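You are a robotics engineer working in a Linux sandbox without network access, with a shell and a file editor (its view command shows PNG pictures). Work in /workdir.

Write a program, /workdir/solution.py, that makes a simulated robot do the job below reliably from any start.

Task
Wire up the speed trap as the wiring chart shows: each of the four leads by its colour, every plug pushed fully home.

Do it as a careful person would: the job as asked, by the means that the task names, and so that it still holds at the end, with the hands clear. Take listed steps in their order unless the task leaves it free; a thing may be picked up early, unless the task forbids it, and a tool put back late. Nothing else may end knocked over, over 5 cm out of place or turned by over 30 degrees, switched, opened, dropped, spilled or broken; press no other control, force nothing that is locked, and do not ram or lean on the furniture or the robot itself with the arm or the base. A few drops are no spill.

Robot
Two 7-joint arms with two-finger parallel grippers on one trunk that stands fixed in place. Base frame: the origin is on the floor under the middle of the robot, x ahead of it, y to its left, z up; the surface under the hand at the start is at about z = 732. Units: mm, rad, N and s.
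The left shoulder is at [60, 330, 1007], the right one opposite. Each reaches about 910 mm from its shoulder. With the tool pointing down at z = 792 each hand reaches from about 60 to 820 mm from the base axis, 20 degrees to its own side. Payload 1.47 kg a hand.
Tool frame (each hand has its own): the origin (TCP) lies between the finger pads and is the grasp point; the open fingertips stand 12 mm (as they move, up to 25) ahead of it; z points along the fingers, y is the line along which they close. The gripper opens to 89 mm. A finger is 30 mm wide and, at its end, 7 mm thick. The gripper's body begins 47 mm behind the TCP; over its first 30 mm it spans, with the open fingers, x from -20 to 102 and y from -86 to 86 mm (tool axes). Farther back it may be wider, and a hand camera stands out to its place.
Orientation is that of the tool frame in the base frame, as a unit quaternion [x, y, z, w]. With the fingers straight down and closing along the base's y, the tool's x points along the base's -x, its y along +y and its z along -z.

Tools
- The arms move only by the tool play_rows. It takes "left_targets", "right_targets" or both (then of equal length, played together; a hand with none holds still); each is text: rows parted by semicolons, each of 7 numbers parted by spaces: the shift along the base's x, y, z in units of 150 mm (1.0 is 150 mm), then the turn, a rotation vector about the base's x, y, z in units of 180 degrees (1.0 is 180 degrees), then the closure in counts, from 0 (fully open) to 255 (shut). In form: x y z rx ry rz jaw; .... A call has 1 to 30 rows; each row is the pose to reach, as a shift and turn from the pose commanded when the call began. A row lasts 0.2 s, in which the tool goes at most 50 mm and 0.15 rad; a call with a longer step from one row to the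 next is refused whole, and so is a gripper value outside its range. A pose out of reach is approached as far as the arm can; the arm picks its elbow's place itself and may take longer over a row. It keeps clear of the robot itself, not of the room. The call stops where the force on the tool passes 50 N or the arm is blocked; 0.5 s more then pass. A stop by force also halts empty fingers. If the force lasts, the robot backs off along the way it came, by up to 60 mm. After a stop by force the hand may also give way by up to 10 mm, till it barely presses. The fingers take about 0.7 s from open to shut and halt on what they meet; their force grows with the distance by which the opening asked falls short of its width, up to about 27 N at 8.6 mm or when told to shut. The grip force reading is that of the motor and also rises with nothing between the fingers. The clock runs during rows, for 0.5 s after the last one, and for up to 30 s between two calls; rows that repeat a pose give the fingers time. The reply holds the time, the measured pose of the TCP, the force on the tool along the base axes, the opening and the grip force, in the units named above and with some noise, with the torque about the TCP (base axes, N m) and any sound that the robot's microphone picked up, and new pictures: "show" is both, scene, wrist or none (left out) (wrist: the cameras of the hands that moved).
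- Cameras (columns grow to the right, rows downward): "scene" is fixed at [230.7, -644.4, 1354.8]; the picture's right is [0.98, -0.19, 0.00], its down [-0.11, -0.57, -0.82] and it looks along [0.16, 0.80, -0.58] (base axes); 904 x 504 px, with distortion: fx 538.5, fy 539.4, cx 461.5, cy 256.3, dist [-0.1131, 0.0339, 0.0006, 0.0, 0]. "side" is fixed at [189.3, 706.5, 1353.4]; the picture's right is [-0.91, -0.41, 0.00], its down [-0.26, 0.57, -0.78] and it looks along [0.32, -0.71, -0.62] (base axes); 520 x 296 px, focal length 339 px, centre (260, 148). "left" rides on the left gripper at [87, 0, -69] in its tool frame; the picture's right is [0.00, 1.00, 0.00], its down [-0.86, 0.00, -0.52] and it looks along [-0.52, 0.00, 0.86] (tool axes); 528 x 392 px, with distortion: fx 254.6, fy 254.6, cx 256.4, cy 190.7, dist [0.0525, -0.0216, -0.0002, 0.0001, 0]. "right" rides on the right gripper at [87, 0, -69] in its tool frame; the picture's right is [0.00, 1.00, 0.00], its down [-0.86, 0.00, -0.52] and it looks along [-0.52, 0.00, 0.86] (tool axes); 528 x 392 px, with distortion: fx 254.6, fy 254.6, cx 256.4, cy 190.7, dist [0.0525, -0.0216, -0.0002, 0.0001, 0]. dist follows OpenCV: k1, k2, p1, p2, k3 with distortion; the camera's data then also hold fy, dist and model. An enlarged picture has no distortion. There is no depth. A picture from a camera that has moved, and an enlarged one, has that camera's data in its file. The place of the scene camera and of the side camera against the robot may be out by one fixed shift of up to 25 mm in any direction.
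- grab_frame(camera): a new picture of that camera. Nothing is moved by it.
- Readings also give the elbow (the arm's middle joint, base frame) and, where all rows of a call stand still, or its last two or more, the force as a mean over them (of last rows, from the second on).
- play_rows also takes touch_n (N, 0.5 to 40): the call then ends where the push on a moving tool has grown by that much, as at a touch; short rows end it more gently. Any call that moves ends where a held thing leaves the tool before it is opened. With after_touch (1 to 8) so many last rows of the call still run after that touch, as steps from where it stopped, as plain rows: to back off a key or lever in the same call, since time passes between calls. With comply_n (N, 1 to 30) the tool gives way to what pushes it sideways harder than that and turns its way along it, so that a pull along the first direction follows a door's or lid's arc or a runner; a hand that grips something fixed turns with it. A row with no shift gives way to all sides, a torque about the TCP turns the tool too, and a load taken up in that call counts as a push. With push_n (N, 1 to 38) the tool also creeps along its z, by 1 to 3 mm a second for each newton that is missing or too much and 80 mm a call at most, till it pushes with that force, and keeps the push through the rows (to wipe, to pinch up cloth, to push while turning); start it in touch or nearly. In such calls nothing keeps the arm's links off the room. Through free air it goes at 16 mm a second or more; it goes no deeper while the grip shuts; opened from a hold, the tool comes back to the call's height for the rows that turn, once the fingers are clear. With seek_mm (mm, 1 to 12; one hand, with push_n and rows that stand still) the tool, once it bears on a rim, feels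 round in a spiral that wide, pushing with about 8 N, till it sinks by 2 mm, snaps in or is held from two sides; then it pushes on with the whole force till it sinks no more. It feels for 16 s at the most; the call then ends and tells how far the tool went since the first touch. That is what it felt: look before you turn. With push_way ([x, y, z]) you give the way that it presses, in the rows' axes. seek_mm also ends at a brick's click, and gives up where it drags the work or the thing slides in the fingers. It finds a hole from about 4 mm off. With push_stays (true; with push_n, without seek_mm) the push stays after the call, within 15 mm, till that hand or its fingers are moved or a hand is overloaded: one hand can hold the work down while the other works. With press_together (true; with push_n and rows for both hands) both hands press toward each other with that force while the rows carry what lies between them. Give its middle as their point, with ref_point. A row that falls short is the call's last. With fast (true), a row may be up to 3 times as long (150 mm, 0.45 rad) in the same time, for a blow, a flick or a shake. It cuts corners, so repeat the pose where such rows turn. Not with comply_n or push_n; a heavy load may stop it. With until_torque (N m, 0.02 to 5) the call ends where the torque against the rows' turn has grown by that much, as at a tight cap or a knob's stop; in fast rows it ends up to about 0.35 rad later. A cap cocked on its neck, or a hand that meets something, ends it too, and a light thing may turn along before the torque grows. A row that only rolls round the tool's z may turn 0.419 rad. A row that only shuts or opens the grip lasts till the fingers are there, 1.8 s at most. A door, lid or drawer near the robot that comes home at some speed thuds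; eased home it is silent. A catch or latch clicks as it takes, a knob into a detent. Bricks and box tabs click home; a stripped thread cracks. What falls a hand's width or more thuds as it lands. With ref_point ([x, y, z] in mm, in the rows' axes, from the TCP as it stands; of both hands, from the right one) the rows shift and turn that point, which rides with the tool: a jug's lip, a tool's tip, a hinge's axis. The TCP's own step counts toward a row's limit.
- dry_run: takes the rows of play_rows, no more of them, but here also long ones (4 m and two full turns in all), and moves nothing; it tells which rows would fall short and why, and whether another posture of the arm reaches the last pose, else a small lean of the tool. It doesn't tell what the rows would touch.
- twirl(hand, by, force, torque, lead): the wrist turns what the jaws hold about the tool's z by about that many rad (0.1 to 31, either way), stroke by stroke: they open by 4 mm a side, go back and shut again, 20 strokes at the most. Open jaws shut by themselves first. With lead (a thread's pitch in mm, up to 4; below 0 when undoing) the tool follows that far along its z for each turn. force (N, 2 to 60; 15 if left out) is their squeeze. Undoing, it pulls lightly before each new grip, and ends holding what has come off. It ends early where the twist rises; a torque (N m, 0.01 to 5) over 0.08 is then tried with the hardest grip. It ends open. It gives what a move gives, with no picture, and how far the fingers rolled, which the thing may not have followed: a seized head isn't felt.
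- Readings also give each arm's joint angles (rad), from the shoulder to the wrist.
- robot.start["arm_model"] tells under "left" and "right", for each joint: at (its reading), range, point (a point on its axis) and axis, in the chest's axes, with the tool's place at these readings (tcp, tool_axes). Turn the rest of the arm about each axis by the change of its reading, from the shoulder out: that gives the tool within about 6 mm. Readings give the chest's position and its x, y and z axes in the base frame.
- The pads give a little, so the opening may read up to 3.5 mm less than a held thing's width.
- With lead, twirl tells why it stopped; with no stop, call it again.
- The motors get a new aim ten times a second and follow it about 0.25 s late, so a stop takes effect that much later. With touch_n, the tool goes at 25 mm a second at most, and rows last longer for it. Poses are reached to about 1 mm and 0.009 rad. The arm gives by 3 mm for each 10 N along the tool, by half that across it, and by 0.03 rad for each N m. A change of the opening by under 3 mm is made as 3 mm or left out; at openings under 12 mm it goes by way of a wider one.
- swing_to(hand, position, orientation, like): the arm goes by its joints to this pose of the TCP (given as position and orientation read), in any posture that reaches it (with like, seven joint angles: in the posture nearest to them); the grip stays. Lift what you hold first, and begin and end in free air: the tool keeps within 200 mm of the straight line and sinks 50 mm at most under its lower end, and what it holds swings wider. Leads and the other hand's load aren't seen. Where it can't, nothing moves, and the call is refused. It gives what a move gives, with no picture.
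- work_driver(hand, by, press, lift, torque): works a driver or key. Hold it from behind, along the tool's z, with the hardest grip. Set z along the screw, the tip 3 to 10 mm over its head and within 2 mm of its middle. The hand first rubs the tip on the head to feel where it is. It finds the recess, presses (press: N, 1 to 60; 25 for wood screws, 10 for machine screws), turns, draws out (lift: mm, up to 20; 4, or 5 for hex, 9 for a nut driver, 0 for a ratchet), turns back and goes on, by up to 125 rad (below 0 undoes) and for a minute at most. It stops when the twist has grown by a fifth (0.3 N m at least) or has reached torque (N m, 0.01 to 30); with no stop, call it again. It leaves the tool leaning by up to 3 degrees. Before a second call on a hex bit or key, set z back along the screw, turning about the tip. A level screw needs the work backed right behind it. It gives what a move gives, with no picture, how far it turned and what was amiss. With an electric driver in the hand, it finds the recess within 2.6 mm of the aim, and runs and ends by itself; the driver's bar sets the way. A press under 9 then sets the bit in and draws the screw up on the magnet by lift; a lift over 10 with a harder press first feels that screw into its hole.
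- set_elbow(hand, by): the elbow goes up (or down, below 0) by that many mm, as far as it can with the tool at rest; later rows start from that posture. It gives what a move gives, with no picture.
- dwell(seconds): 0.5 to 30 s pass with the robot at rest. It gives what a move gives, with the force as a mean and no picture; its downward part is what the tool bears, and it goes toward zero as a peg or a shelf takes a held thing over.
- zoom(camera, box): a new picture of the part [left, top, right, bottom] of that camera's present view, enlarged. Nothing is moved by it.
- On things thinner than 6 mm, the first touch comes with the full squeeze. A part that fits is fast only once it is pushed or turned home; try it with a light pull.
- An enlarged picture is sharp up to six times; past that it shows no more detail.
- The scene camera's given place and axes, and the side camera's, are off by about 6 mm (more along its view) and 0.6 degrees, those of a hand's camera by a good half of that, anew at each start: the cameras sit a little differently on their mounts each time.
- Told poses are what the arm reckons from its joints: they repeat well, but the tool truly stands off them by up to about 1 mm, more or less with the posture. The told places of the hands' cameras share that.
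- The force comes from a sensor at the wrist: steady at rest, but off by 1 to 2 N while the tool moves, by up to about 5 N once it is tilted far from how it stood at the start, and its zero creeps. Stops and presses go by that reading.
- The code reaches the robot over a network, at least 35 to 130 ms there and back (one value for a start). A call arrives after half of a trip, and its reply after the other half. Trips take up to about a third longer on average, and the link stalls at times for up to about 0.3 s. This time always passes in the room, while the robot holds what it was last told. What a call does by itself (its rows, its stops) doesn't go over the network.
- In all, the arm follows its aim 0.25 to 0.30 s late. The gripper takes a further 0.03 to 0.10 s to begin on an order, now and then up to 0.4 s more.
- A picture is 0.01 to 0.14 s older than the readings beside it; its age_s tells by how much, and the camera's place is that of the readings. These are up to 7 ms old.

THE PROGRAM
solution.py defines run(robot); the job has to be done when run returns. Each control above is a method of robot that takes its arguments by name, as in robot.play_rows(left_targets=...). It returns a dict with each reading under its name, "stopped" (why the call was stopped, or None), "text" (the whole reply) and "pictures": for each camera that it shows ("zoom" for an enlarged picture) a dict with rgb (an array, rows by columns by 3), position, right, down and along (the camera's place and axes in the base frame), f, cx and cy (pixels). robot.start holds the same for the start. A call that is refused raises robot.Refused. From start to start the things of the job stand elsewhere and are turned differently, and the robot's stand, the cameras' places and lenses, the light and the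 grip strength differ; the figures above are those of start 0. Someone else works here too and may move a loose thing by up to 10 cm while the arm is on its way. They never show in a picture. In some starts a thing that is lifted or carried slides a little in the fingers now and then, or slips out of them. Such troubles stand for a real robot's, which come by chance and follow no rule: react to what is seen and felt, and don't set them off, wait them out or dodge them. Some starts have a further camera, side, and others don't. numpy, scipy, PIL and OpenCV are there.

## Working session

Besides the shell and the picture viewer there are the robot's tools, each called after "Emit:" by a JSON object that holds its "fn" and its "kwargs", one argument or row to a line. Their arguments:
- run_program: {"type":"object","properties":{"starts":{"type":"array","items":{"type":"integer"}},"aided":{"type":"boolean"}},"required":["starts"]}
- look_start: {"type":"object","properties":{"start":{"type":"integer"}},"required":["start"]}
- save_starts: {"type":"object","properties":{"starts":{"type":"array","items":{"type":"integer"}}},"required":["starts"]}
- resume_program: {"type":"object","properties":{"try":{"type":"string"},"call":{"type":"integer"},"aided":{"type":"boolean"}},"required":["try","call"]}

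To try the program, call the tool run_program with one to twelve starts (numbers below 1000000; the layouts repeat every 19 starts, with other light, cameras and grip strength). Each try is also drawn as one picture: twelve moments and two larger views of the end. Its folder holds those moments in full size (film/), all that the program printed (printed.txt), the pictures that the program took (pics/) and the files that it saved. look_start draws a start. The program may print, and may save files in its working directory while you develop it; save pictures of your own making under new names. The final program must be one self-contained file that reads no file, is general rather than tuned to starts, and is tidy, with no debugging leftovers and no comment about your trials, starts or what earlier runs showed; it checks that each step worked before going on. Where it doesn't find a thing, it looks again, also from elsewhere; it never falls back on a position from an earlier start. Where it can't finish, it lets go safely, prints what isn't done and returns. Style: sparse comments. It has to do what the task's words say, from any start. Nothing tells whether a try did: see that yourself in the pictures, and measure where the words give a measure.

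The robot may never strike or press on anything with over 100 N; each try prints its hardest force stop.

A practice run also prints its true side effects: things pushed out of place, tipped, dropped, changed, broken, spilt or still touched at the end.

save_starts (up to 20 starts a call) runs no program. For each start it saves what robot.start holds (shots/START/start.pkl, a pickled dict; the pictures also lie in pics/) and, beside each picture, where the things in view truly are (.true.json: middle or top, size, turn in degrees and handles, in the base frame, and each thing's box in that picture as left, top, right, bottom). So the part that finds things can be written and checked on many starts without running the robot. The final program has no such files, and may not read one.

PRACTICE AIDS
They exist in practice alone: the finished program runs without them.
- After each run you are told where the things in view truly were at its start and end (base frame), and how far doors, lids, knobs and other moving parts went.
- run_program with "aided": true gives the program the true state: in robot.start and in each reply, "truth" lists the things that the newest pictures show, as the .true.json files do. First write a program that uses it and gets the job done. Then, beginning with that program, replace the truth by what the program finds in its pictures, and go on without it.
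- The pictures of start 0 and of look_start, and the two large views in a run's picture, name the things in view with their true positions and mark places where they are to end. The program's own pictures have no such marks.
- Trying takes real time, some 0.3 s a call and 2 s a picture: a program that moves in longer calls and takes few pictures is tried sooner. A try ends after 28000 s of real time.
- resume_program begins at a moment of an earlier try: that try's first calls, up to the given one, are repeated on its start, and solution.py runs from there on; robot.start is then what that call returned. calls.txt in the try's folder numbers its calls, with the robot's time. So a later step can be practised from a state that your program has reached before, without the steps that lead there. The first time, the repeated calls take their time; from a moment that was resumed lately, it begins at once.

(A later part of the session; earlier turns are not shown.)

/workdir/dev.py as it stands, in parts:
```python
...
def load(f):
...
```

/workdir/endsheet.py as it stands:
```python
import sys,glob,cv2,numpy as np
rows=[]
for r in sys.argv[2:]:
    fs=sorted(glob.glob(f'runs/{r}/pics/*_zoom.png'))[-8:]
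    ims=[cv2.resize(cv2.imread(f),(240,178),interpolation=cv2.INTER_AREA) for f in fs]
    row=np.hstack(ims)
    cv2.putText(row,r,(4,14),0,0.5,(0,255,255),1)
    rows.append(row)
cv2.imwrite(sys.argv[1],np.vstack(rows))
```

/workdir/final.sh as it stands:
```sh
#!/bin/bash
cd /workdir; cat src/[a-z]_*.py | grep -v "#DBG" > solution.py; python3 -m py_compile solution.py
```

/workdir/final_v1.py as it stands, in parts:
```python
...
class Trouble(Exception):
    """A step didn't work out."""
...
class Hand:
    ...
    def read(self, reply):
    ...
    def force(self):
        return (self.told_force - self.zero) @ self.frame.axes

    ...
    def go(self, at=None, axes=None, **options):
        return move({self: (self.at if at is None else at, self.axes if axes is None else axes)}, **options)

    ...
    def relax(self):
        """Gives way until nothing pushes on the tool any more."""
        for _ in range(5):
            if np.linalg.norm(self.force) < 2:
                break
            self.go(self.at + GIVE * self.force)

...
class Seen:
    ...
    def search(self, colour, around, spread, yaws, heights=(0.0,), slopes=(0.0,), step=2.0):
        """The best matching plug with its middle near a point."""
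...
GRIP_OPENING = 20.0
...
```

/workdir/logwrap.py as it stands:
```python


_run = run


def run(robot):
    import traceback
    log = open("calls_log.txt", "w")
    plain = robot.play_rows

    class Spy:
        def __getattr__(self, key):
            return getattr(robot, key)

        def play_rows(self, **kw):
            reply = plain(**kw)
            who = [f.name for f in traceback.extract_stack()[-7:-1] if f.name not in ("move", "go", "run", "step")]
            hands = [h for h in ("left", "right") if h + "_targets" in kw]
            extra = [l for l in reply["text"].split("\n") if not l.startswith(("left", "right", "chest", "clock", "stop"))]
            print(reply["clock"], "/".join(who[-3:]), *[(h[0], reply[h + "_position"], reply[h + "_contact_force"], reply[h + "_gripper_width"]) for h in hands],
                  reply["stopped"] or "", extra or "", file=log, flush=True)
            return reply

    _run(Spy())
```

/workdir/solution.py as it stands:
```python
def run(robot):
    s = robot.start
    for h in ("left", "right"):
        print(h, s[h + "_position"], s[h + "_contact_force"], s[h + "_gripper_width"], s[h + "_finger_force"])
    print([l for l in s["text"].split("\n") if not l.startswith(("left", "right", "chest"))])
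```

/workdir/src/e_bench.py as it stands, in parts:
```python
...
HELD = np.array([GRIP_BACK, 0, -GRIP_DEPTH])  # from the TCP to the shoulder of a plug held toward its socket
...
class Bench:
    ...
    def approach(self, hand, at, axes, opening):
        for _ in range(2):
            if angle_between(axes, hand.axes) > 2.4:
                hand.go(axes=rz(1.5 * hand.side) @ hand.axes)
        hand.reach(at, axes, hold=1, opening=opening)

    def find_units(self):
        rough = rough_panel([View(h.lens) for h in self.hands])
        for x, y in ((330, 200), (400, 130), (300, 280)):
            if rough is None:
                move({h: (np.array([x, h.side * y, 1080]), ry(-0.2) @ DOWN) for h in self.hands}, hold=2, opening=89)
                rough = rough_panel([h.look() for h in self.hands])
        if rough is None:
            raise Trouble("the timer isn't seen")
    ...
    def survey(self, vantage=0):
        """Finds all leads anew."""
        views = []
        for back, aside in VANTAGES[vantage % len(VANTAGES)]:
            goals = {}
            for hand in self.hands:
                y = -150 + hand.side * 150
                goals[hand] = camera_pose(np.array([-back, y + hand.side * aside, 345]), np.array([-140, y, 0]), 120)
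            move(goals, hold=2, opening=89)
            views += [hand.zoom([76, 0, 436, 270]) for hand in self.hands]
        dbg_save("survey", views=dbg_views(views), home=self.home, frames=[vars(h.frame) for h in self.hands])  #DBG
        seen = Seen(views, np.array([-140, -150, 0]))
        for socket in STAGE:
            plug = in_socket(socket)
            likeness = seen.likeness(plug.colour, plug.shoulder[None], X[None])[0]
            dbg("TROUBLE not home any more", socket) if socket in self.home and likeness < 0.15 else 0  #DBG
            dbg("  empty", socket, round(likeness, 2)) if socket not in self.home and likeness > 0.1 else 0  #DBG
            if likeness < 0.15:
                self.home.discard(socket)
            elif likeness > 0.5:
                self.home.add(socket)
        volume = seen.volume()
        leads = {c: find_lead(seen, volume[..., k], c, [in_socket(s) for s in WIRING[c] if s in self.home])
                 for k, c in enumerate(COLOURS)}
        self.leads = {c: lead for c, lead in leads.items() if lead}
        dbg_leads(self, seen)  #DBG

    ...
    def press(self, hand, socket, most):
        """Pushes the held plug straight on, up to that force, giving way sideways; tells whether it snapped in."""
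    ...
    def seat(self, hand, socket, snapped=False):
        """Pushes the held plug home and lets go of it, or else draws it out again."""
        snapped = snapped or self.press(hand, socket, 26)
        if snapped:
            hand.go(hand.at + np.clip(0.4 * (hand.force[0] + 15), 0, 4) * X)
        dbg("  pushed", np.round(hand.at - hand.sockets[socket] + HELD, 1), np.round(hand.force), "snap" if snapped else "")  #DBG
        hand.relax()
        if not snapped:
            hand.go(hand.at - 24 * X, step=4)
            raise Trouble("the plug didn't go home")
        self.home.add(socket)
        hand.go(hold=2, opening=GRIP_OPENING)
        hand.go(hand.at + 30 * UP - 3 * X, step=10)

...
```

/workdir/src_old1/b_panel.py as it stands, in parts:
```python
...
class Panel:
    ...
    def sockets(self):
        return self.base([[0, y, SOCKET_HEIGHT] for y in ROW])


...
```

Emit:
{"fn": "resume_program", "kwargs": {
  "try": "runs/028_start52525",
  "call": 539
}}

```text
start 52525: the program ran to its end; ended at 932 s after 0 calls; force stops 1, the hardest at 51 N; side effects: none; picture: runs/042_start52525/film.png
truly, at the start (base frame, mm): yellow lead middle [364.0, -123.0, 735.0]; yellow plug middle [394.0, 99.0, 738.0], turned 176.0 degrees; yellow plug middle [331.0, -347.0, 738.0], turned -13.0 degrees; blue lead middle [365.0, -63.0, 735.0]; blue plug middle [316.0, 167.0, 738.0], turned 15.0 degrees; blue plug middle [415.0, -294.0, 738.0], turned 162.0 degrees; red lead middle [363.0, -94.0, 736.0]; red plug middle [444.0, 37.0, 738.0], turned 150.0 degrees; red plug middle [320.0, -239.0, 738.0], turned 0.0 degrees; black lead middle [413.0, 23.0, 736.0]; black plug middle [438.0, 177.0, 738.0], turned -10.0 degrees; black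 plug middle [403.0, -132.0, 738.0], turned 178.0 degrees; wiring chart middle [782.0, -14.0, 923.0], turned -89.0 degrees
truly, at the end (base frame, mm): yellow lead middle [317.0, -76.0, 743.0]; yellow plug middle [376.0, 89.0, 739.0], turned 169.0 degrees; yellow plug middle [458.0, -168.0, 768.0], turned 94.0 degrees; blue lead middle [339.0, -119.0, 742.0]; blue plug middle [337.0, 82.0, 738.0], turned -153.0 degrees; blue plug middle [458.0, -248.0, 768.0], turned 104.0 degrees; red lead middle [372.0, -55.0, 756.0]; red plug middle [456.0, -12.0, 768.0], turned -90.0 degrees; red plug middle [456.0, -93.0, 768.0], turned -83.0 degrees; black lead middle [372.0, 182.0, 758.0]; black plug middle [456.0, 230.0, 768.0], turned -89.0 degrees; black plug middle [456.0, 156.0, 768.0], turned -91.0 degrees; new coil middle [360.0, -450.0, 755.0], turned -82.0 degrees; scrap tray middle [500.0, -450.0, 746.0], turned -90.0 degrees; clamp nut middle [464.0, -670.0, 804.0], turned -90.0 degrees; wiring chart middle [782.0, -14.0, 923.0], turned -89.0 degrees
left [442.1, 57.7, 794.5] [0.4, -0.3, 1.0] 0.0 17.6
right [320.2, -440.0, 1020.1] [-0.3, 0.5, -0.3] 88.9 0.1
['clock: 931.8', 'stops so far: 1, the hardest at 51 N']
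```

Emit:
{"fn": "resume_program", "kwargs": {
  "try": "runs/028_start52525",
  "call": 515
}}

```text
start 52525: the program ran to its end; ended at 905 s after 0 calls; force stops 0; side effects: st yellow lead a is still touched; picture: runs/043_start52525/film.png
truly, at the start (base frame, mm): yellow lead middle [364.0, -123.0, 735.0]; yellow plug middle [394.0, 99.0, 738.0], turned 176.0 degrees; yellow plug middle [331.0, -347.0, 738.0], turned -13.0 degrees; blue lead middle [365.0, -63.0, 735.0]; blue plug middle [316.0, 167.0, 738.0], turned 15.0 degrees; blue plug middle [415.0, -294.0, 738.0], turned 162.0 degrees; red lead middle [363.0, -94.0, 736.0]; red plug middle [444.0, 37.0, 738.0], turned 150.0 degrees; red plug middle [320.0, -239.0, 738.0], turned 0.0 degrees; black lead middle [413.0, 23.0, 736.0]; black plug middle [438.0, 177.0, 738.0], turned -10.0 degrees; black plug middle [403.0, -132.0, 738.0], turned 178.0 degrees; wiring chart middle [782.0, -14.0, 923.0], turned -89.0 degrees
truly, at the end (base frame, mm): yellow lead middle [317.0, -76.0, 744.0]; yellow plug middle [374.0, 90.0, 739.0], turned -58.0 degrees; yellow plug middle [458.0, -168.0, 768.0], turned 94.0 degrees; blue lead middle [339.0, -119.0, 742.0]; blue plug middle [337.0, 81.0, 738.0], turned -153.0 degrees; blue plug middle [458.0, -248.0, 768.0], turned 104.0 degrees; red lead middle [372.0, -55.0, 756.0]; red plug middle [456.0, -12.0, 768.0], turned -90.0 degrees; red plug middle [456.0, -93.0, 768.0], turned -83.0 degrees; black lead middle [372.0, 182.0, 758.0]; black plug middle [456.0, 230.0, 768.0], turned -89.0 degrees; black plug middle [456.0, 156.0, 768.0], turned -91.0 degrees; new coil middle [360.0, -450.0, 755.0], turned -82.0 degrees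; scrap tray middle [500.0, -450.0, 746.0], turned -90.0 degrees; clamp nut middle [464.0, -670.0, 804.0], turned -90.0 degrees; clamp bridge middle [510.0, -670.0, 802.0], turned -90.0 degrees
left [372.4, 97.6, 770.7] [0.5, -0.4, 1.2] 0.0 17.5
right [320.1, -439.9, 1019.8] [-0.2, 0.5, -0.4] 88.9 0.0
['clock: 904.6']
```

```bash
cd /workdir && cp final_v1.py solution.py && python - <<'E'
import glob,json,cv2,numpy as np
fs=sorted(glob.glob('runs/028_start52525/pics/*_zoom.png'))
sel=fs[-24:-10]
print([f[-12:-9] for f in sel])
ims=[cv2.resize(cv2.imread(f),(440,327),interpolation=cv2.INTER_AREA) for f in sel[:8]]
cv2.imwrite('s52525.png',np.vstack([np.hstack(ims[:4]),np.hstack(ims[4:])]))
ims=[cv2.resize(cv2.imread(f),(440,327),interpolation=cv2.INTER_AREA) for f in fs[-24+0:][:0]]
sel=fs[-22:-14]
for f in fs[-26:-8]: print(f[-12:-9], np.round(json.load(open(f[:-4]+'.json'))['position']))
E
```

```text
['544', '545', '547', '548', '550', '551', '557', '559', '593', '594', '596', '597', '599', '600']
534 [ 411.   53. 1078.]
535 [ 410. -209. 1077.]
544 [ 229.  140. 1077.]
545 [ 228. -295. 1077.]
547 [ 291.   53. 1077.]
548 [ 290. -208. 1078.]
550 [ 392.  132. 1077.]
551 [ 392. -288. 1078.]
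557 [389.  -3. 967.]
559 [324.  34. 887.]
593 [ 181.   81. 1076.]
594 [ 180. -237. 1077.]
596 [ 321.  163. 1077.]
597 [ 320. -318. 1078.]
599 [ 412.   53. 1077.]
600 [ 410. -208. 1077.]
604 [328. -37. 966.]
606 [390.   6. 887.]
```

View /workdir/s52525.png

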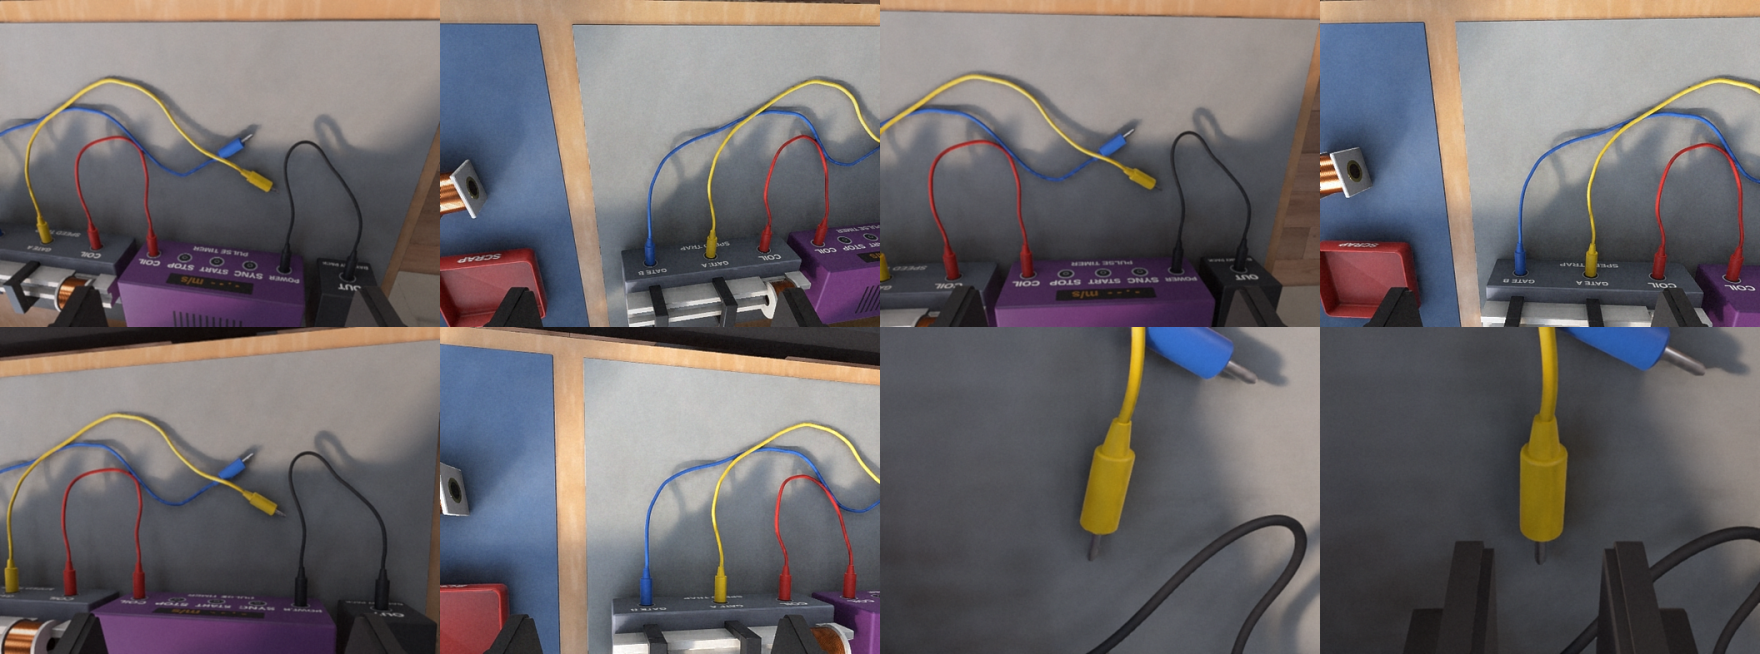

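```bash
cd /workdir && python - <<'E'
p='src/e_bench.py'
s=open(p).read()
old=s[s.index("        snapped = snapped or self.press(hand, socket, 26)\n"):s.index("        self.home.add(socket)\n        hand.go(hold=2, opening=GRIP_OPENING)")]
new='''        for _ in range(2):
            snapped = snapped or self.press(hand, socket, 26)
            if snapped:
                break
            hand.relax()  # a cocked plug comes straight as the push eases
        else:
            hand.go(hand.at - 24 * X, step=4)
            raise Trouble("the plug didn't go home")
        hand.go(hand.at + np.clip(0.4 * (hand.force[0] + 15), 0, 4) * X)
        dbg("  pushed", np.round(hand.at - hand.sockets[socket] + HELD, 1), np.round(hand.force), "snap")  #DBG
        hand.relax()
'''
open(p,'w').write(s.replace(old,new))
E
./final.sh && cp solution.py final_v2.py && diff final_v1.py final_v2.py; cat final_v2.py logwrap.py > solution.py; python - <<'E'
import glob,re,random,os
used={int(re.search(r'(\d+)$',d).group(1)) for d in glob.glob('/workdir/runs/*_start*')+glob.glob('/workdir/shots/*') if re.search(r'(\d+)$',d)}
random.seed(2412)
out=[]
order=list(range(19))*4; random.shuffle(order)
lay=[]
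for k in range(4):
    o=list(range(19)); random.shuffle(o); lay+=o
for l in lay[:60]:
    while True:
        n=random.randrange(1000,52000)*19+l
        if n not in used and n<10**6: used.add(n); out.append(n); break
for k in range(5): print(out[12*k:12*k+12])
E
```

```text
1259,1263c1259,1264
<         snapped = snapped or self.press(hand, socket, 26)
<         if snapped:
<             hand.go(hand.at + np.clip(0.4 * (hand.force[0] + 15), 0, 4) * X)
<         hand.relax()
<         if not snapped:
---
>         for _ in range(2):
>             snapped = snapped or self.press(hand, socket, 26)
>             if snapped:
>                 break
>             hand.relax()  # a cocked plug comes straight as the push eases
>         else:
1265a1267,1268
>         hand.go(hand.at + np.clip(0.4 * (hand.force[0] + 15), 0, 4) * X)
>         hand.relax()
[882427, 668245, 764135, 923210, 106845, 217317, 166907, 840148, 799467, 620678, 239607, 832655]
[373765, 380944, 966841, 755214, 728539, 586805, 224809, 666570, 494512, 844331, 879736, 566124]
[333238, 19433, 757746, 87370, 676954, 123410, 241178, 468455, 384745, 752679, 558509, 225798]
[732114, 48641, 24299, 154150, 889411, 443264, 374152, 826040, 250977, 238067, 422855, 960565]
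[886171, 662480, 441441, 479166, 233509, 116330, 97365, 919866, 968210, 57287, 775396, 901384]
```

Emit:
{"fn": "run_program", "kwargs": {
  "starts": [882427,668245,764135,923210,106845,217317,166907,840148,799467,620678,239607,832655]
}}

```text
start 882427: the program ran to its end; ended at 728 s after 443 calls; force stops 0; side effects: none; picture: runs/044_start882427/film.png
truly, at the start (base frame, mm): yellow lead middle [345.0, -73.0, 735.0]; yellow plug middle [356.0, 155.0, 738.0], turned 6.0 degrees; yellow plug middle [334.0, -301.0, 738.0], turned 17.0 degrees; blue lead middle [275.0, -72.0, 735.0]; blue plug middle [292.0, 163.0, 738.0], turned 4.0 degrees; blue plug middle [258.0, -308.0, 738.0], turned 13.0 degrees; red lead middle [422.0, -20.0, 735.0]; red plug middle [430.0, 135.0, 738.0], turned 172.0 degrees; red plug middle [413.0, -176.0, 738.0], turned 98.0 degrees; black lead middle [396.0, 85.0, 735.0]; black plug middle [386.0, 240.0, 738.0], turned 157.0 degrees; black plug middle [407.0, -71.0, 738.0], turned 28.0 degrees; new coil middle [360.0, -450.0, 755.0], turned -82.0 degrees; scrap tray middle [500.0, -450.0, 746.0], turned -90.0 degrees; wiring chart middle [780.0, -6.0, 923.0], turned -90.0 degrees
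truly, at the end (base frame, mm): yellow lead middle [351.0, -53.0, 748.0]; yellow plug middle [458.0, -168.0, 768.0], turned -128.0 degrees; blue lead middle [353.0, -108.0, 748.0]; blue plug middle [458.0, 30.0, 768.0], turned 66.0 degrees; blue plug middle [458.0, -248.0, 768.0], turned -115.0 degrees; red lead middle [372.0, -48.0, 755.0]; red plug middle [456.0, -12.0, 769.0], turned -94.0 degrees; black lead middle [376.0, 173.0, 768.0]; black plug middle [456.0, 156.0, 768.0], turned -86.0 degrees; new coil middle [360.0, -450.0, 755.0], turned -82.0 degrees; scrap tray middle [500.0, -450.0, 746.0], turned -90.0 degrees; clamp nut middle [464.0, -670.0, 804.0], turned -90.0 degrees; clamp bridge middle [510.0, -670.0, 802.0], turned -90.0 degrees; burnt coil middle [510.0, -670.0, 765.0], turned -90.0 degrees; clamp nut middle [556.0, -670.0, 804.0], turned -90.0 degrees; launcher base middle [510.0, -670.0, 768.0], turned -90.0 degrees
All four leads are plugged in.

start 668245: the program ran to its end; ended at 660 s after 415 calls; force stops 0; side effects: none; picture: runs/044_start668245/film.png
truly, at the start (base frame, mm): yellow lead middle [240.0, -35.0, 735.0]; yellow plug middle [233.0, 193.0, 738.0], turned 8.0 degrees; yellow plug middle [247.0, -263.0, 738.0], turned 21.0 degrees; blue lead middle [329.0, -138.0, 735.0]; blue plug middle [290.0, 95.0, 738.0], turned 15.0 degrees; blue plug middle [369.0, -371.0, 738.0], turned 17.0 degrees; red lead middle [416.0, -131.0, 735.0]; red plug middle [431.0, 24.0, 738.0], turned 169.0 degrees; red plug middle [400.0, -286.0, 738.0], turned 95.0 degrees; black lead middle [384.0, 90.0, 735.0]; black plug middle [376.0, 246.0, 738.0], turned 156.0 degrees; black plug middle [392.0, -65.0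, 738.0], turned 27.0 degrees; wiring chart middle [786.0, -5.0, 923.0], turned -90.0 degrees
truly, at the end (base frame, mm): yellow lead middle [351.0, -49.0, 752.0]; yellow plug middle [458.0, 72.0, 768.0], turned 91.0 degrees; yellow plug middle [458.0, -168.0, 768.0], turned 89.0 degrees; blue lead middle [353.0, -111.0, 748.0]; blue plug middle [458.0, 30.0, 768.0], turned -71.0 degrees; blue plug middle [458.0, -248.0, 768.0], turned -94.0 degrees; red lead middle [371.0, -58.0, 761.0]; red plug middle [456.0, -12.0, 768.0], turned -88.0 degrees; red plug middle [456.0, -93.0, 768.0], turned -90.0 degrees; black lead middle [372.0, 197.0, 755.0]; black plug middle [456.0, 230.0, 768.0], turned 140.0 degrees; black plug middle [456.0, 156.0, 769.0], turned -82.0 degrees; new coil middle [360.0, -450.0, 755.0], turned -82.0 degrees; scrap tray middle [500.0, -450.0, 746.0], turned -90.0 degrees; clamp nut middle [464.0, -670.0, 804.0], turned -90.0 degrees; clamp bridge middle [510.0, -670.0, 802.0], turned -90.0 degrees
All four leads are plugged in.

start 764135: the program ran to its end; ended at 720 s after 445 calls; force stops 0; side effects: none; picture: runs/044_start764135/film.png
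truly, at the start (base frame, mm): yellow lead middle [261.0, -46.0, 735.0]; yellow plug middle [263.0, 181.0, 738.0], turned 6.0 degrees; yellow plug middle [259.0, -275.0, 738.0], turned 18.0 degrees; blue lead middle [304.0, -170.0, 735.0]; blue plug middle [303.0, 66.0, 738.0], turned 6.0 degrees; blue plug middle [304.0, -406.0, 738.0], turned 7.0 degrees; red lead middle [416.0, -222.0, 735.0]; red plug middle [428.0, -67.0, 738.0], turned 175.0 degrees; red plug middle [405.0, -377.0, 738.0], turned 11.0 degrees; black lead middle [383.0, -36.0, 735.0]; black plug middle [369.0, 119.0, 738.0], turned 156.0 degrees; black plug middle [397.0, -191.0, 738.0], turned 54.0 degrees; scrap tray middle [500.0, -500.0, 746.0], turned -90.0 degrees; new coil middle [360.0, -500.0, 755.0], turned -82.0 degrees; wiring chart middle [791.0, -50.0, 923.0], turned -89.0 degrees
truly, at the end (base frame, mm): yellow lead middle [351.0, -99.0, 749.0]; yellow plug middle [458.0, 22.0, 768.0], turned -83.0 degrees; yellow plug middle [458.0, -218.0, 768.0], turned 93.0 degrees; blue lead middle [354.0, -160.0, 747.0]; blue plug middle [458.0, -20.0, 768.0], turned -87.0 degrees; blue plug middle [458.0, -298.0, 768.0], turned 92.0 degrees; red lead middle [372.0, -111.0, 760.0]; red plug middle [456.0, -62.0, 768.0], turned -79.0 degrees; red plug middle [456.0, -143.0, 768.0], turned 92.0 degrees; black lead middle [372.0, 147.0, 755.0]; black plug middle [455.0, 180.0, 769.0], turned 107.0 degrees; black plug middle [456.0, 106.0, 769.0], turned -82.0 degrees; new coil middle [360.0, -500.0, 755.0], turned -82.0 degrees; scrap tray middle [500.0, -500.0, 746.0], turned -90.0 degrees; clamp nut middle [464.0, -720.0, 804.0], turned -90.0 degrees; clamp bridge middle [510.0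, -720.0, 802.0], turned -90.0 degrees
All four leads are plugged in.

start 923210: the program ran to its end; ended at 785 s after 467 calls; force stops 0; side effects: none; picture: runs/044_start923210/film.png
truly, at the start (base frame, mm): yellow lead middle [226.0, 54.0, 735.0]; yellow plug middle [222.0, 282.0, 738.0], turned 8.0 degrees; yellow plug middle [231.0, -174.0, 738.0], turned 20.0 degrees; blue lead middle [354.0, 22.0, 735.0]; blue plug middle [330.0, 257.0, 738.0], turned 11.0 degrees; blue plug middle [378.0, -213.0, 738.0], turned 12.0 degrees; red lead middle [324.0, 23.0, 735.0]; red plug middle [318.0, 178.0, 738.0], turned 177.0 degrees; red plug middle [331.0, -133.0, 738.0], turned 107.0 degrees; black lead middle [414.0, 101.0, 735.0]; black plug middle [434.0, 255.0, 738.0], turned 145.0 degrees; black plug middle [393.0, -54.0, 738.0], turned 19.0 degrees; new coil middle [360.0, -400.0, 755.0], turned -82.0 degrees
truly, at the end (base frame, mm): yellow lead middle [350.0, 1.0, 749.0]; yellow plug middle [458.0, 122.0, 768.0], turned -82.0 degrees; yellow plug middle [458.0, -118.0, 768.0], turned 96.0 degrees; blue lead middle [353.0, -59.0, 748.0]; blue plug middle [458.0, 80.0, 768.0], turned -90.0 degrees; blue plug middle [458.0, -198.0, 768.0], turned -99.0 degrees; red lead middle [372.0, 1.0, 754.0]; red plug middle [456.0, 38.0, 768.0], turned -91.0 degrees; red plug middle [456.0, -43.0, 768.0], turned -86.0 degrees; black lead middle [371.0, 236.0, 760.0]; black plug middle [456.0, 280.0, 768.0], turned -90.0 degrees; black plug middle [456.0, 206.0, 768.0], turned 90.0 degrees; new coil middle [360.0, -400.0, 755.0], turned -82.0 degrees; clamp nut middle [464.0, -620.0, 804.0], turned -90.0 degrees; scrap tray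 middle [500.0, -400.0, 746.0], turned -90.0 degrees; clamp bridge middle [510.0, -620.0, 802.0], turned -90.0 degrees
Trying again: the cable is caught.
All four leads are plugged in.

start 106845: the program ran to its end; ended at 702 s after 417 calls; force stops 0; side effects: none; picture: runs/044_start106845/film.png
truly, at the start (base frame, mm): yellow lead middle [284.0, 12.0, 735.0]; yellow plug middle [298.0, 240.0, 738.0], turned 3.0 degrees; yellow plug middle [271.0, -216.0, 738.0], turned 16.0 degrees; blue lead middle [390.0, 54.0, 735.0]; blue plug middle [351.0, 287.0, 738.0], turned 15.0 degrees; blue plug middle [429.0, -179.0, 738.0], turned 180.0 degrees; red lead middle [335.0, 51.0, 735.0]; red plug middle [323.0, 204.0, 738.0], turned -167.0 degrees; red plug middle [316.0, -103.0, 738.0], turned -7.0 degrees; black lead middle [488.0, 99.0, 735.0]; black plug middle [480.0, 255.0, 738.0], turned 156.0 degrees; black plug middle [495.0, -56.0, 738.0], turned 29.0 degrees; new coil middle [410.0, -400.0, 755.0], turned -82.0 degrees
truly, at the end (base frame, mm): yellow lead middle [400.0, 1.0, 749.0]; yellow plug middle [508.0, 122.0, 768.0], turned -89.0 degrees; yellow plug middle [508.0, -118.0, 768.0], turned -91.0 degrees; blue lead middle [403.0, -60.0, 747.0]; blue plug middle [508.0, 80.0, 768.0], turned -88.0 degrees; blue plug middle [508.0, -198.0, 768.0], turned 92.0 degrees; red lead middle [423.0, 2.0, 753.0]; red plug middle [506.0, 38.0, 768.0], turned -98.0 degrees; red plug middle [506.0, -43.0, 768.0], turned 90.0 degrees; black lead middle [421.0, 235.0, 760.0]; black plug middle [506.0, 280.0, 768.0], turned -90.0 degrees; black plug middle [506.0, 206.0, 768.0], turned 92.0 degrees; new coil middle [410.0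, -400.0, 755.0], turned -82.0 degrees; clamp nut middle [514.0, -620.0, 804.0], turned -90.0 degrees; scrap tray middle [550.0, -400.0, 746.0], turned -90.0 degrees; clamp bridge middle [560.0, -620.0, 802.0], turned -90.0 degrees
All four leads are plugged in.

start 217317: the program ran to its end; ended at 709 s after 427 calls; force stops 0; side effects: none; picture: runs/044_start217317/film.png
truly, at the start (base frame, mm): yellow lead middle [238.0, 73.0, 735.0]; yellow plug middle [224.0, 300.0, 738.0], turned 10.0 degrees; yellow plug middle [253.0, -155.0, 738.0], turned 23.0 degrees; blue lead middle [336.0, 24.0, 735.0]; blue plug middle [301.0, 257.0, 738.0], turned 14.0 degrees; blue plug middle [371.0, -210.0, 738.0], turned 15.0 degrees; red lead middle [389.0, -73.0, 735.0]; red plug middle [335.0, 73.0, 738.0], turned -165.0 degrees; red plug middle [442.0, -220.0, 738.0], turned 118.0 degrees; black lead middle [406.0, 64.0, 735.0]; black plug middle [385.0, 218.0, 738.0], turned 161.0 degrees; black plug middle [427.0, -90.0, 738.0], turned 32.0 degrees
truly, at the end (base frame, mm): yellow lead middle [350.0, 1.0, 749.0]; yellow plug middle [458.0, 122.0, 768.0], turned -90.0 degrees; yellow plug middle [458.0, -118.0, 768.0], turned -101.0 degrees; blue lead middle [353.0, -59.0, 747.0]; blue plug middle [458.0, 80.0, 768.0], turned -90.0 degrees; blue plug middle [458.0, -198.0, 768.0], turned -92.0 degrees; red lead middle [371.0, 0.0, 757.0]; red plug middle [456.0, 38.0, 768.0], turned -106.0 degrees; red plug middle [456.0, -43.0, 769.0], turned -76.0 degrees; black lead middle [372.0, 247.0, 755.0]; black plug middle [456.0, 280.0, 768.0], turned 111.0 degrees; black plug middle [456.0, 206.0, 769.0], turned -82.0 degrees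; new coil middle [360.0, -400.0, 755.0], turned -82.0 degrees; clamp nut middle [464.0, -620.0, 804.0], turned -90.0 degrees; scrap tray middle [500.0, -400.0, 746.0], turned -90.0 degrees; clamp bridge middle [510.0, -620.0, 802.0], turned -90.0 degrees
All four leads are plugged in.

start 166907: the program ran to its end; ended at 688 s after 430 calls; force stops 0; side effects: none; picture: runs/044_start166907/film.png
truly, at the start (base frame, mm): yellow lead middle [414.0, 40.0, 736.0]; yellow plug middle [390.0, 266.0, 738.0], turned 5.0 degrees; yellow plug middle [434.0, -186.0, 738.0], turned -176.0 degrees; blue lead middle [333.0, 63.0, 735.0]; blue plug middle [348.0, 298.0, 738.0], turned 2.0 degrees; blue plug middle [318.0, -173.0, 738.0], turned 4.0 degrees; red lead middle [414.0, 18.0, 735.0]; red plug middle [460.0, 166.0, 738.0], turned 168.0 degrees; red plug middle [370.0, -131.0, 738.0], turned 6.0 degrees; black lead middle [482.0, 147.0, 735.0]; black plug middle [446.0, 300.0, 738.0], turned -178.0 degrees; black plug middle [492.0, -8.0, 738.0], turned 15.0 degrees; new coil middle [410.0, -400.0, 755.0], turned -82.0 degrees; scrap tray middle [550.0, -400.0, 746.0], turned -90.0 degrees
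truly, at the end (base frame, mm): yellow lead middle [406.0, 8.0, 747.0]; yellow plug middle [508.0, 122.0, 768.0], turned -86.0 degrees; yellow plug middle [508.0, -118.0, 768.0], turned -97.0 degrees; blue lead middle [403.0, -60.0, 748.0]; blue plug middle [508.0, 80.0, 768.0], turned -88.0 degrees; blue plug middle [508.0, -198.0, 768.0], turned 94.0 degrees; red lead middle [423.0, -2.0, 752.0]; red plug middle [506.0, 38.0, 768.0], turned -94.0 degrees; red plug middle [506.0, -43.0, 768.0], turned 91.0 degrees; black lead middle [419.0, 247.0, 756.0]; black plug middle [505.0, 280.0, 768.0], turned -125.0 degrees; black plug middle [506.0, 206.0, 768.0], turned -87.0 degrees; new coil middle [410.0, -400.0, 755.0], turned -82.0 degrees; clamp nut middle [514.0, -620.0, 804.0], turned -90.0 degrees; scrap tray middle [550.0, -400.0, 746.0], turned -90.0 degrees; clamp bridge middle [560.0, -620.0, 802.0], turned -90.0 degrees
All four leads are plugged in.

start 840148: the program ran to its end; ended at 659 s after 413 calls; force stops 0; side effects: none; picture: runs/044_start840148/film.png
truly, at the start (base frame, mm): yellow lead middle [235.0, -3.0, 735.0]; yellow plug middle [230.0, 225.0, 738.0], turned 8.0 degrees; yellow plug middle [240.0, -231.0, 738.0], turned 20.0 degrees; blue lead middle [333.0, -32.0, 735.0]; blue plug middle [283.0, 199.0, 738.0], turned 18.0 degrees; blue plug middle [383.0, -262.0, 738.0], turned 19.0 degrees; red lead middle [314.0, -125.0, 735.0]; red plug middle [322.0, 31.0, 738.0], turned 172.0 degrees; red plug middle [307.0, -280.0, 738.0], turned 102.0 degrees; black lead middle [380.0, -7.0, 735.0]; black plug middle [354.0, 146.0, 738.0], turned 162.0 degrees; black plug middle [406.0, -161.0, 738.0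], turned 36.0 degrees; new coil middle [360.0, -450.0, 755.0], turned -82.0 degrees; scrap tray middle [500.0, -450.0, 746.0], turned -90.0 degrees; wiring chart middle [788.0, -17.0, 923.0], turned -91.0 degrees
truly, at the end (base frame, mm): yellow lead middle [351.0, -48.0, 751.0]; yellow plug middle [458.0, 72.0, 768.0], turned 91.0 degrees; yellow plug middle [458.0, -168.0, 768.0], turned -88.0 degrees; blue lead middle [353.0, -110.0, 748.0]; blue plug middle [458.0, 30.0, 768.0], turned -92.0 degrees; blue plug middle [458.0, -248.0, 768.0], turned 91.0 degrees; red lead middle [372.0, -49.0, 754.0]; red plug middle [456.0, -12.0, 768.0], turned -93.0 degrees; red plug middle [456.0, -93.0, 768.0], turned -90.0 degrees; black lead middle [372.0, 197.0, 755.0]; black plug middle [456.0, 230.0, 768.0], turned 114.0 degrees; black plug middle [456.0, 156.0, 769.0], turned -81.0 degrees; new coil middle [360.0, -450.0, 755.0], turned -82.0 degrees; scrap tray middle [500.0, -450.0, 746.0], turned -90.0 degrees; clamp nut middle [464.0, -670.0, 804.0], turned -90.0 degrees; clamp bridge middle [510.0, -670.0, 802.0], turned -90.0 degrees
All four leads are plugged in.

start 799467: the program ran to its end; ended at 650 s after 413 calls; force stops 0; side effects: none; picture: runs/044_start799467/film.png
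truly, at the start (base frame, mm): yellow lead middle [235.0, 2.0, 735.0]; yellow plug middle [244.0, 229.0, 738.0], turned 4.0 degrees; yellow plug middle [226.0, -226.0, 738.0], turned 17.0 degrees; blue lead middle [325.0, -62.0, 735.0]; blue plug middle [281.0, 169.0, 738.0], turned 27.0 degrees; blue plug middle [372.0, -293.0, 738.0], turned 8.0 degrees; red lead middle [353.0, -50.0, 736.0]; red plug middle [346.0, 102.0, 738.0], turned 18.0 degrees; red plug middle [327.0, -202.0, 738.0], turned 176.0 degrees; black lead middle [405.0, 51.0, 735.0]; black plug middle [387.0, 206.0, 738.0], turned 159.0 degrees; black plug middle [423.0, -103.0, 738.0], turned 33.0 degrees; new coil middle [360.0, -400.0, 755.0], turned -82.0 degrees; scrap tray middle [500.0, -400.0, 746.0], turned -90.0 degrees; wiring chart middle [778.0, 34.0, 923.0], turned -90.0 degrees
truly, at the end (base frame, mm): yellow lead middle [351.0, 1.0, 751.0]; yellow plug middle [458.0, 122.0, 768.0], turned 91.0 degrees; blue lead middle [353.0, -61.0, 748.0]; blue plug middle [458.0, 80.0, 768.0], turned -89.0 degrees; blue plug middle [458.0, -198.0, 768.0], turned 93.0 degrees; red lead middle [372.0, 0.0, 755.0]; red plug middle [456.0, 38.0, 768.0], turned -90.0 degrees; black lead middle [373.0, 248.0, 754.0]; black plug middle [456.0, 280.0, 768.0], turned 124.0 degrees; black plug middle [456.0, 206.0, 768.0], turned -85.0 degrees; new coil middle [360.0, -400.0, 755.0], turned -82.0 degrees; clamp nut middle [464.0, -620.0, 804.0], turned -90.0 degrees; scrap tray middle [500.0, -400.0, 746.0], turned -90.0 degrees; clamp bridge middle [510.0, -620.0, 802.0], turned -90.0 degrees; burnt coil middle [510.0, -620.0, 765.0], turned -90.0 degrees; clamp nut middle [556.0, -620.0, 804.0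], turned -90.0 degrees
All four leads are plugged in.

start 620678: the program ran to its end; ended at 756 s after 459 calls; force stops 0; side effects: none; picture: runs/044_start620678/film.png
truly, at the start (base frame, mm): yellow lead middle [269.0, -102.0, 734.0]; yellow plug middle [267.0, 126.0, 738.0], turned 179.0 degrees; yellow plug middle [274.0, -330.0, 737.0], turned 24.0 degrees; blue lead middle [344.0, -86.0, 735.0]; blue plug middle [306.0, 147.0, 738.0], turned 11.0 degrees; blue plug middle [389.0, -318.0, 738.0], turned -149.0 degrees; red lead middle [364.0, -43.0, 735.0]; red plug middle [348.0, 112.0, 738.0], turned -179.0 degrees; red plug middle [378.0, -198.0, 738.0], turned 32.0 degrees; black lead middle [405.0, 62.0, 735.0]; black plug middle [427.0, 216.0, 738.0], turned 147.0 degrees; black plug middle [384.0, -93.0, 738.0], turned 3.0 degrees
truly, at the end (base frame, mm): yellow lead middle [351.0, -49.0, 752.0]; yellow plug middle [458.0, 72.0, 768.0], turned 91.0 degrees; yellow plug middle [458.0, -168.0, 768.0], turned 90.0 degrees; blue lead middle [353.0, -110.0, 748.0]; blue plug middle [458.0, 30.0, 768.0], turned -86.0 degrees; blue plug middle [458.0, -248.0, 768.0], turned -89.0 degrees; red lead middle [372.0, -48.0, 754.0]; red plug middle [456.0, -12.0, 769.0], turned -96.0 degrees; red plug middle [456.0, -93.0, 768.0], turned -80.0 degrees; black lead middle [373.0, 202.0, 755.0]; black plug middle [455.0, 230.0, 768.0], turned 106.0 degrees; black plug middle [456.0, 156.0, 768.0], turned -87.0 degrees; new coil middle [360.0, -450.0, 755.0], turned -82.0 degrees; scrap tray middle [500.0, -450.0, 746.0], turned -90.0 degrees; clamp nut middle [464.0, -670.0, 804.0], turned -90.0 degrees; clamp bridge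 middle [510.0, -670.0, 802.0], turned -90.0 degrees
All four leads are plugged in.

start 239607: the program ran to its end; ended at 840 s after 491 calls; force stops 0; side effects: none; picture: runs/044_start239607/film.png
truly, at the start (base frame, mm): yellow lead middle [225.0, -1.0, 735.0]; yellow plug middle [223.0, 227.0, 738.0], turned 7.0 degrees; yellow plug middle [227.0, -229.0, 738.0], turned 22.0 degrees; blue lead middle [421.0, -55.0, 735.0]; blue plug middle [444.0, 180.0, 738.0], turned 1.0 degrees; blue plug middle [405.0, -290.0, 738.0], turned -1.0 degrees; red lead middle [397.0, -153.0, 738.0]; red plug middle [459.0, -10.0, 738.0], turned 160.0 degrees; red plug middle [339.0, -297.0, 738.0], turned -22.0 degrees; black lead middle [404.0, 52.0, 736.0]; black plug middle [363.0, 202.0, 738.0], turned 12.0 degrees; black plug middle [459.0, -94.0, 738.0], turned -147.0 degrees; wiring chart middle [786.0, -12.0, 923.0], turned -88.0 degrees; new coil middle [360.0, -450.0, 755.0], turned -82.0 degrees; scrap tray middle [500.0, -450.0, 746.0], turned -90.0 degrees
truly, at the end (base frame, mm): yellow lead middle [351.0, -48.0, 752.0]; yellow plug middle [458.0, 72.0, 768.0], turned 89.0 degrees; yellow plug middle [458.0, -168.0, 768.0], turned 87.0 degrees; blue lead middle [353.0, -109.0, 747.0]; blue plug middle [458.0, 30.0, 768.0], turned -83.0 degrees; blue plug middle [458.0, -248.0, 768.0], turned -98.0 degrees; red lead middle [371.0, -54.0, 762.0]; red plug middle [456.0, -12.0, 769.0], turned 90.0 degrees; red plug middle [456.0, -93.0, 768.0], turned 91.0 degrees; black lead middle [372.0, 197.0, 752.0]; black plug middle [456.0, 230.0, 768.0], turned -93.0 degrees; black plug middle [456.0, 156.0, 768.0], turned -88.0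 degrees; new coil middle [360.0, -450.0, 755.0], turned -82.0 degrees; scrap tray middle [500.0, -450.0, 746.0], turned -90.0 degrees; clamp nut middle [464.0, -670.0, 804.0], turned -90.0 degrees; clamp bridge middle [510.0, -670.0, 802.0], turned -90.0 degrees
All four leads are plugged in.

start 832655: the program ran to its end; ended at 787 s after 496 calls; force stops 0; side effects: none; picture: runs/044_start832655/film.png
truly, at the start (base frame, mm): yellow lead middle [228.0, 80.0, 735.0]; yellow plug middle [219.0, 308.0, 738.0], turned 9.0 degrees; yellow plug middle [238.0, -148.0, 738.0], turned 21.0 degrees; blue lead middle [394.0, 5.0, 737.0]; blue plug middle [442.0, 233.0, 738.0], turned -2.0 degrees; blue plug middle [344.0, -225.0, 737.0], turned -160.0 degrees; red lead middle [387.0, 32.0, 735.0]; red plug middle [343.0, 181.0, 738.0], turned -169.0 degrees; red plug middle [431.0, -118.0, 738.0], turned 27.0 degrees; black lead middle [421.0, 161.0, 735.0]; black plug middle [397.0, 314.0, 738.0], turned 32.0 degrees; black plug middle [438.0, 6.0, 738.0], turned 169.0 degrees; new coil middle [360.0, -350.0, 755.0], turned -82.0 degrees
truly, at the end (base frame, mm): yellow lead middle [351.0, 51.0, 749.0]; yellow plug middle [458.0, 172.0, 768.0], turned -90.0 degrees; yellow plug middle [458.0, -68.0, 768.0], turned -97.0 degrees; blue lead middle [356.0, -6.0, 750.0]; blue plug middle [458.0, 130.0, 768.0], turned -90.0 degrees; blue plug middle [458.0, -148.0, 768.0], turned -90.0 degrees; red lead middle [372.0, 44.0, 752.0]; red plug middle [456.0, 88.0, 768.0], turned 95.0 degrees; red plug middle [456.0, 7.0, 768.0], turned -83.0 degrees; black lead middle [373.0, 297.0, 753.0]; black plug middle [456.0, 330.0, 768.0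], turned 78.0 degrees; black plug middle [456.0, 256.0, 769.0], turned -76.0 degrees; new coil middle [360.0, -350.0, 755.0], turned -82.0 degrees; clamp nut middle [464.0, -570.0, 804.0], turned -90.0 degrees; clamp bridge middle [510.0, -570.0, 802.0], turned -90.0 degrees; burnt coil middle [510.0, -570.0, 765.0], turned -90.0 degrees
All four leads are plugged in.
```

```bash
cd /workdir && cp final_v2.py solution.py && md5sum solution.py && grep -c "DBG\|dbg\|open(" solution.py; awk 'length>120' solution.py | wc -l; python endsheet.py ends_b.png 044_start882427 044_start799467; grep -c snap runs/044_*/calls_log.txt | tr '\n' ' '
```

```text
4ed21befa7044c58ced3eb9c7bd845d1  solution.py
0
0
runs/044_start106845/calls_log.txt:8 runs/044_start166907/calls_log.txt:8 runs/044_start217317/calls_log.txt:8 runs/044_start239607/calls_log.txt:8 runs/044_start620678/calls_log.txt:8 runs/044_start668245/calls_log.txt:8 runs/044_start764135/calls_log.txt:8 runs/044_start799467/calls_log.txt:8 runs/044_start832655/calls_log.txt:8 runs/044_start840148/calls_log.txt:8 runs/044_start882427/calls_log.txt:8 runs/044_start923210/calls_log.txt:8 
```

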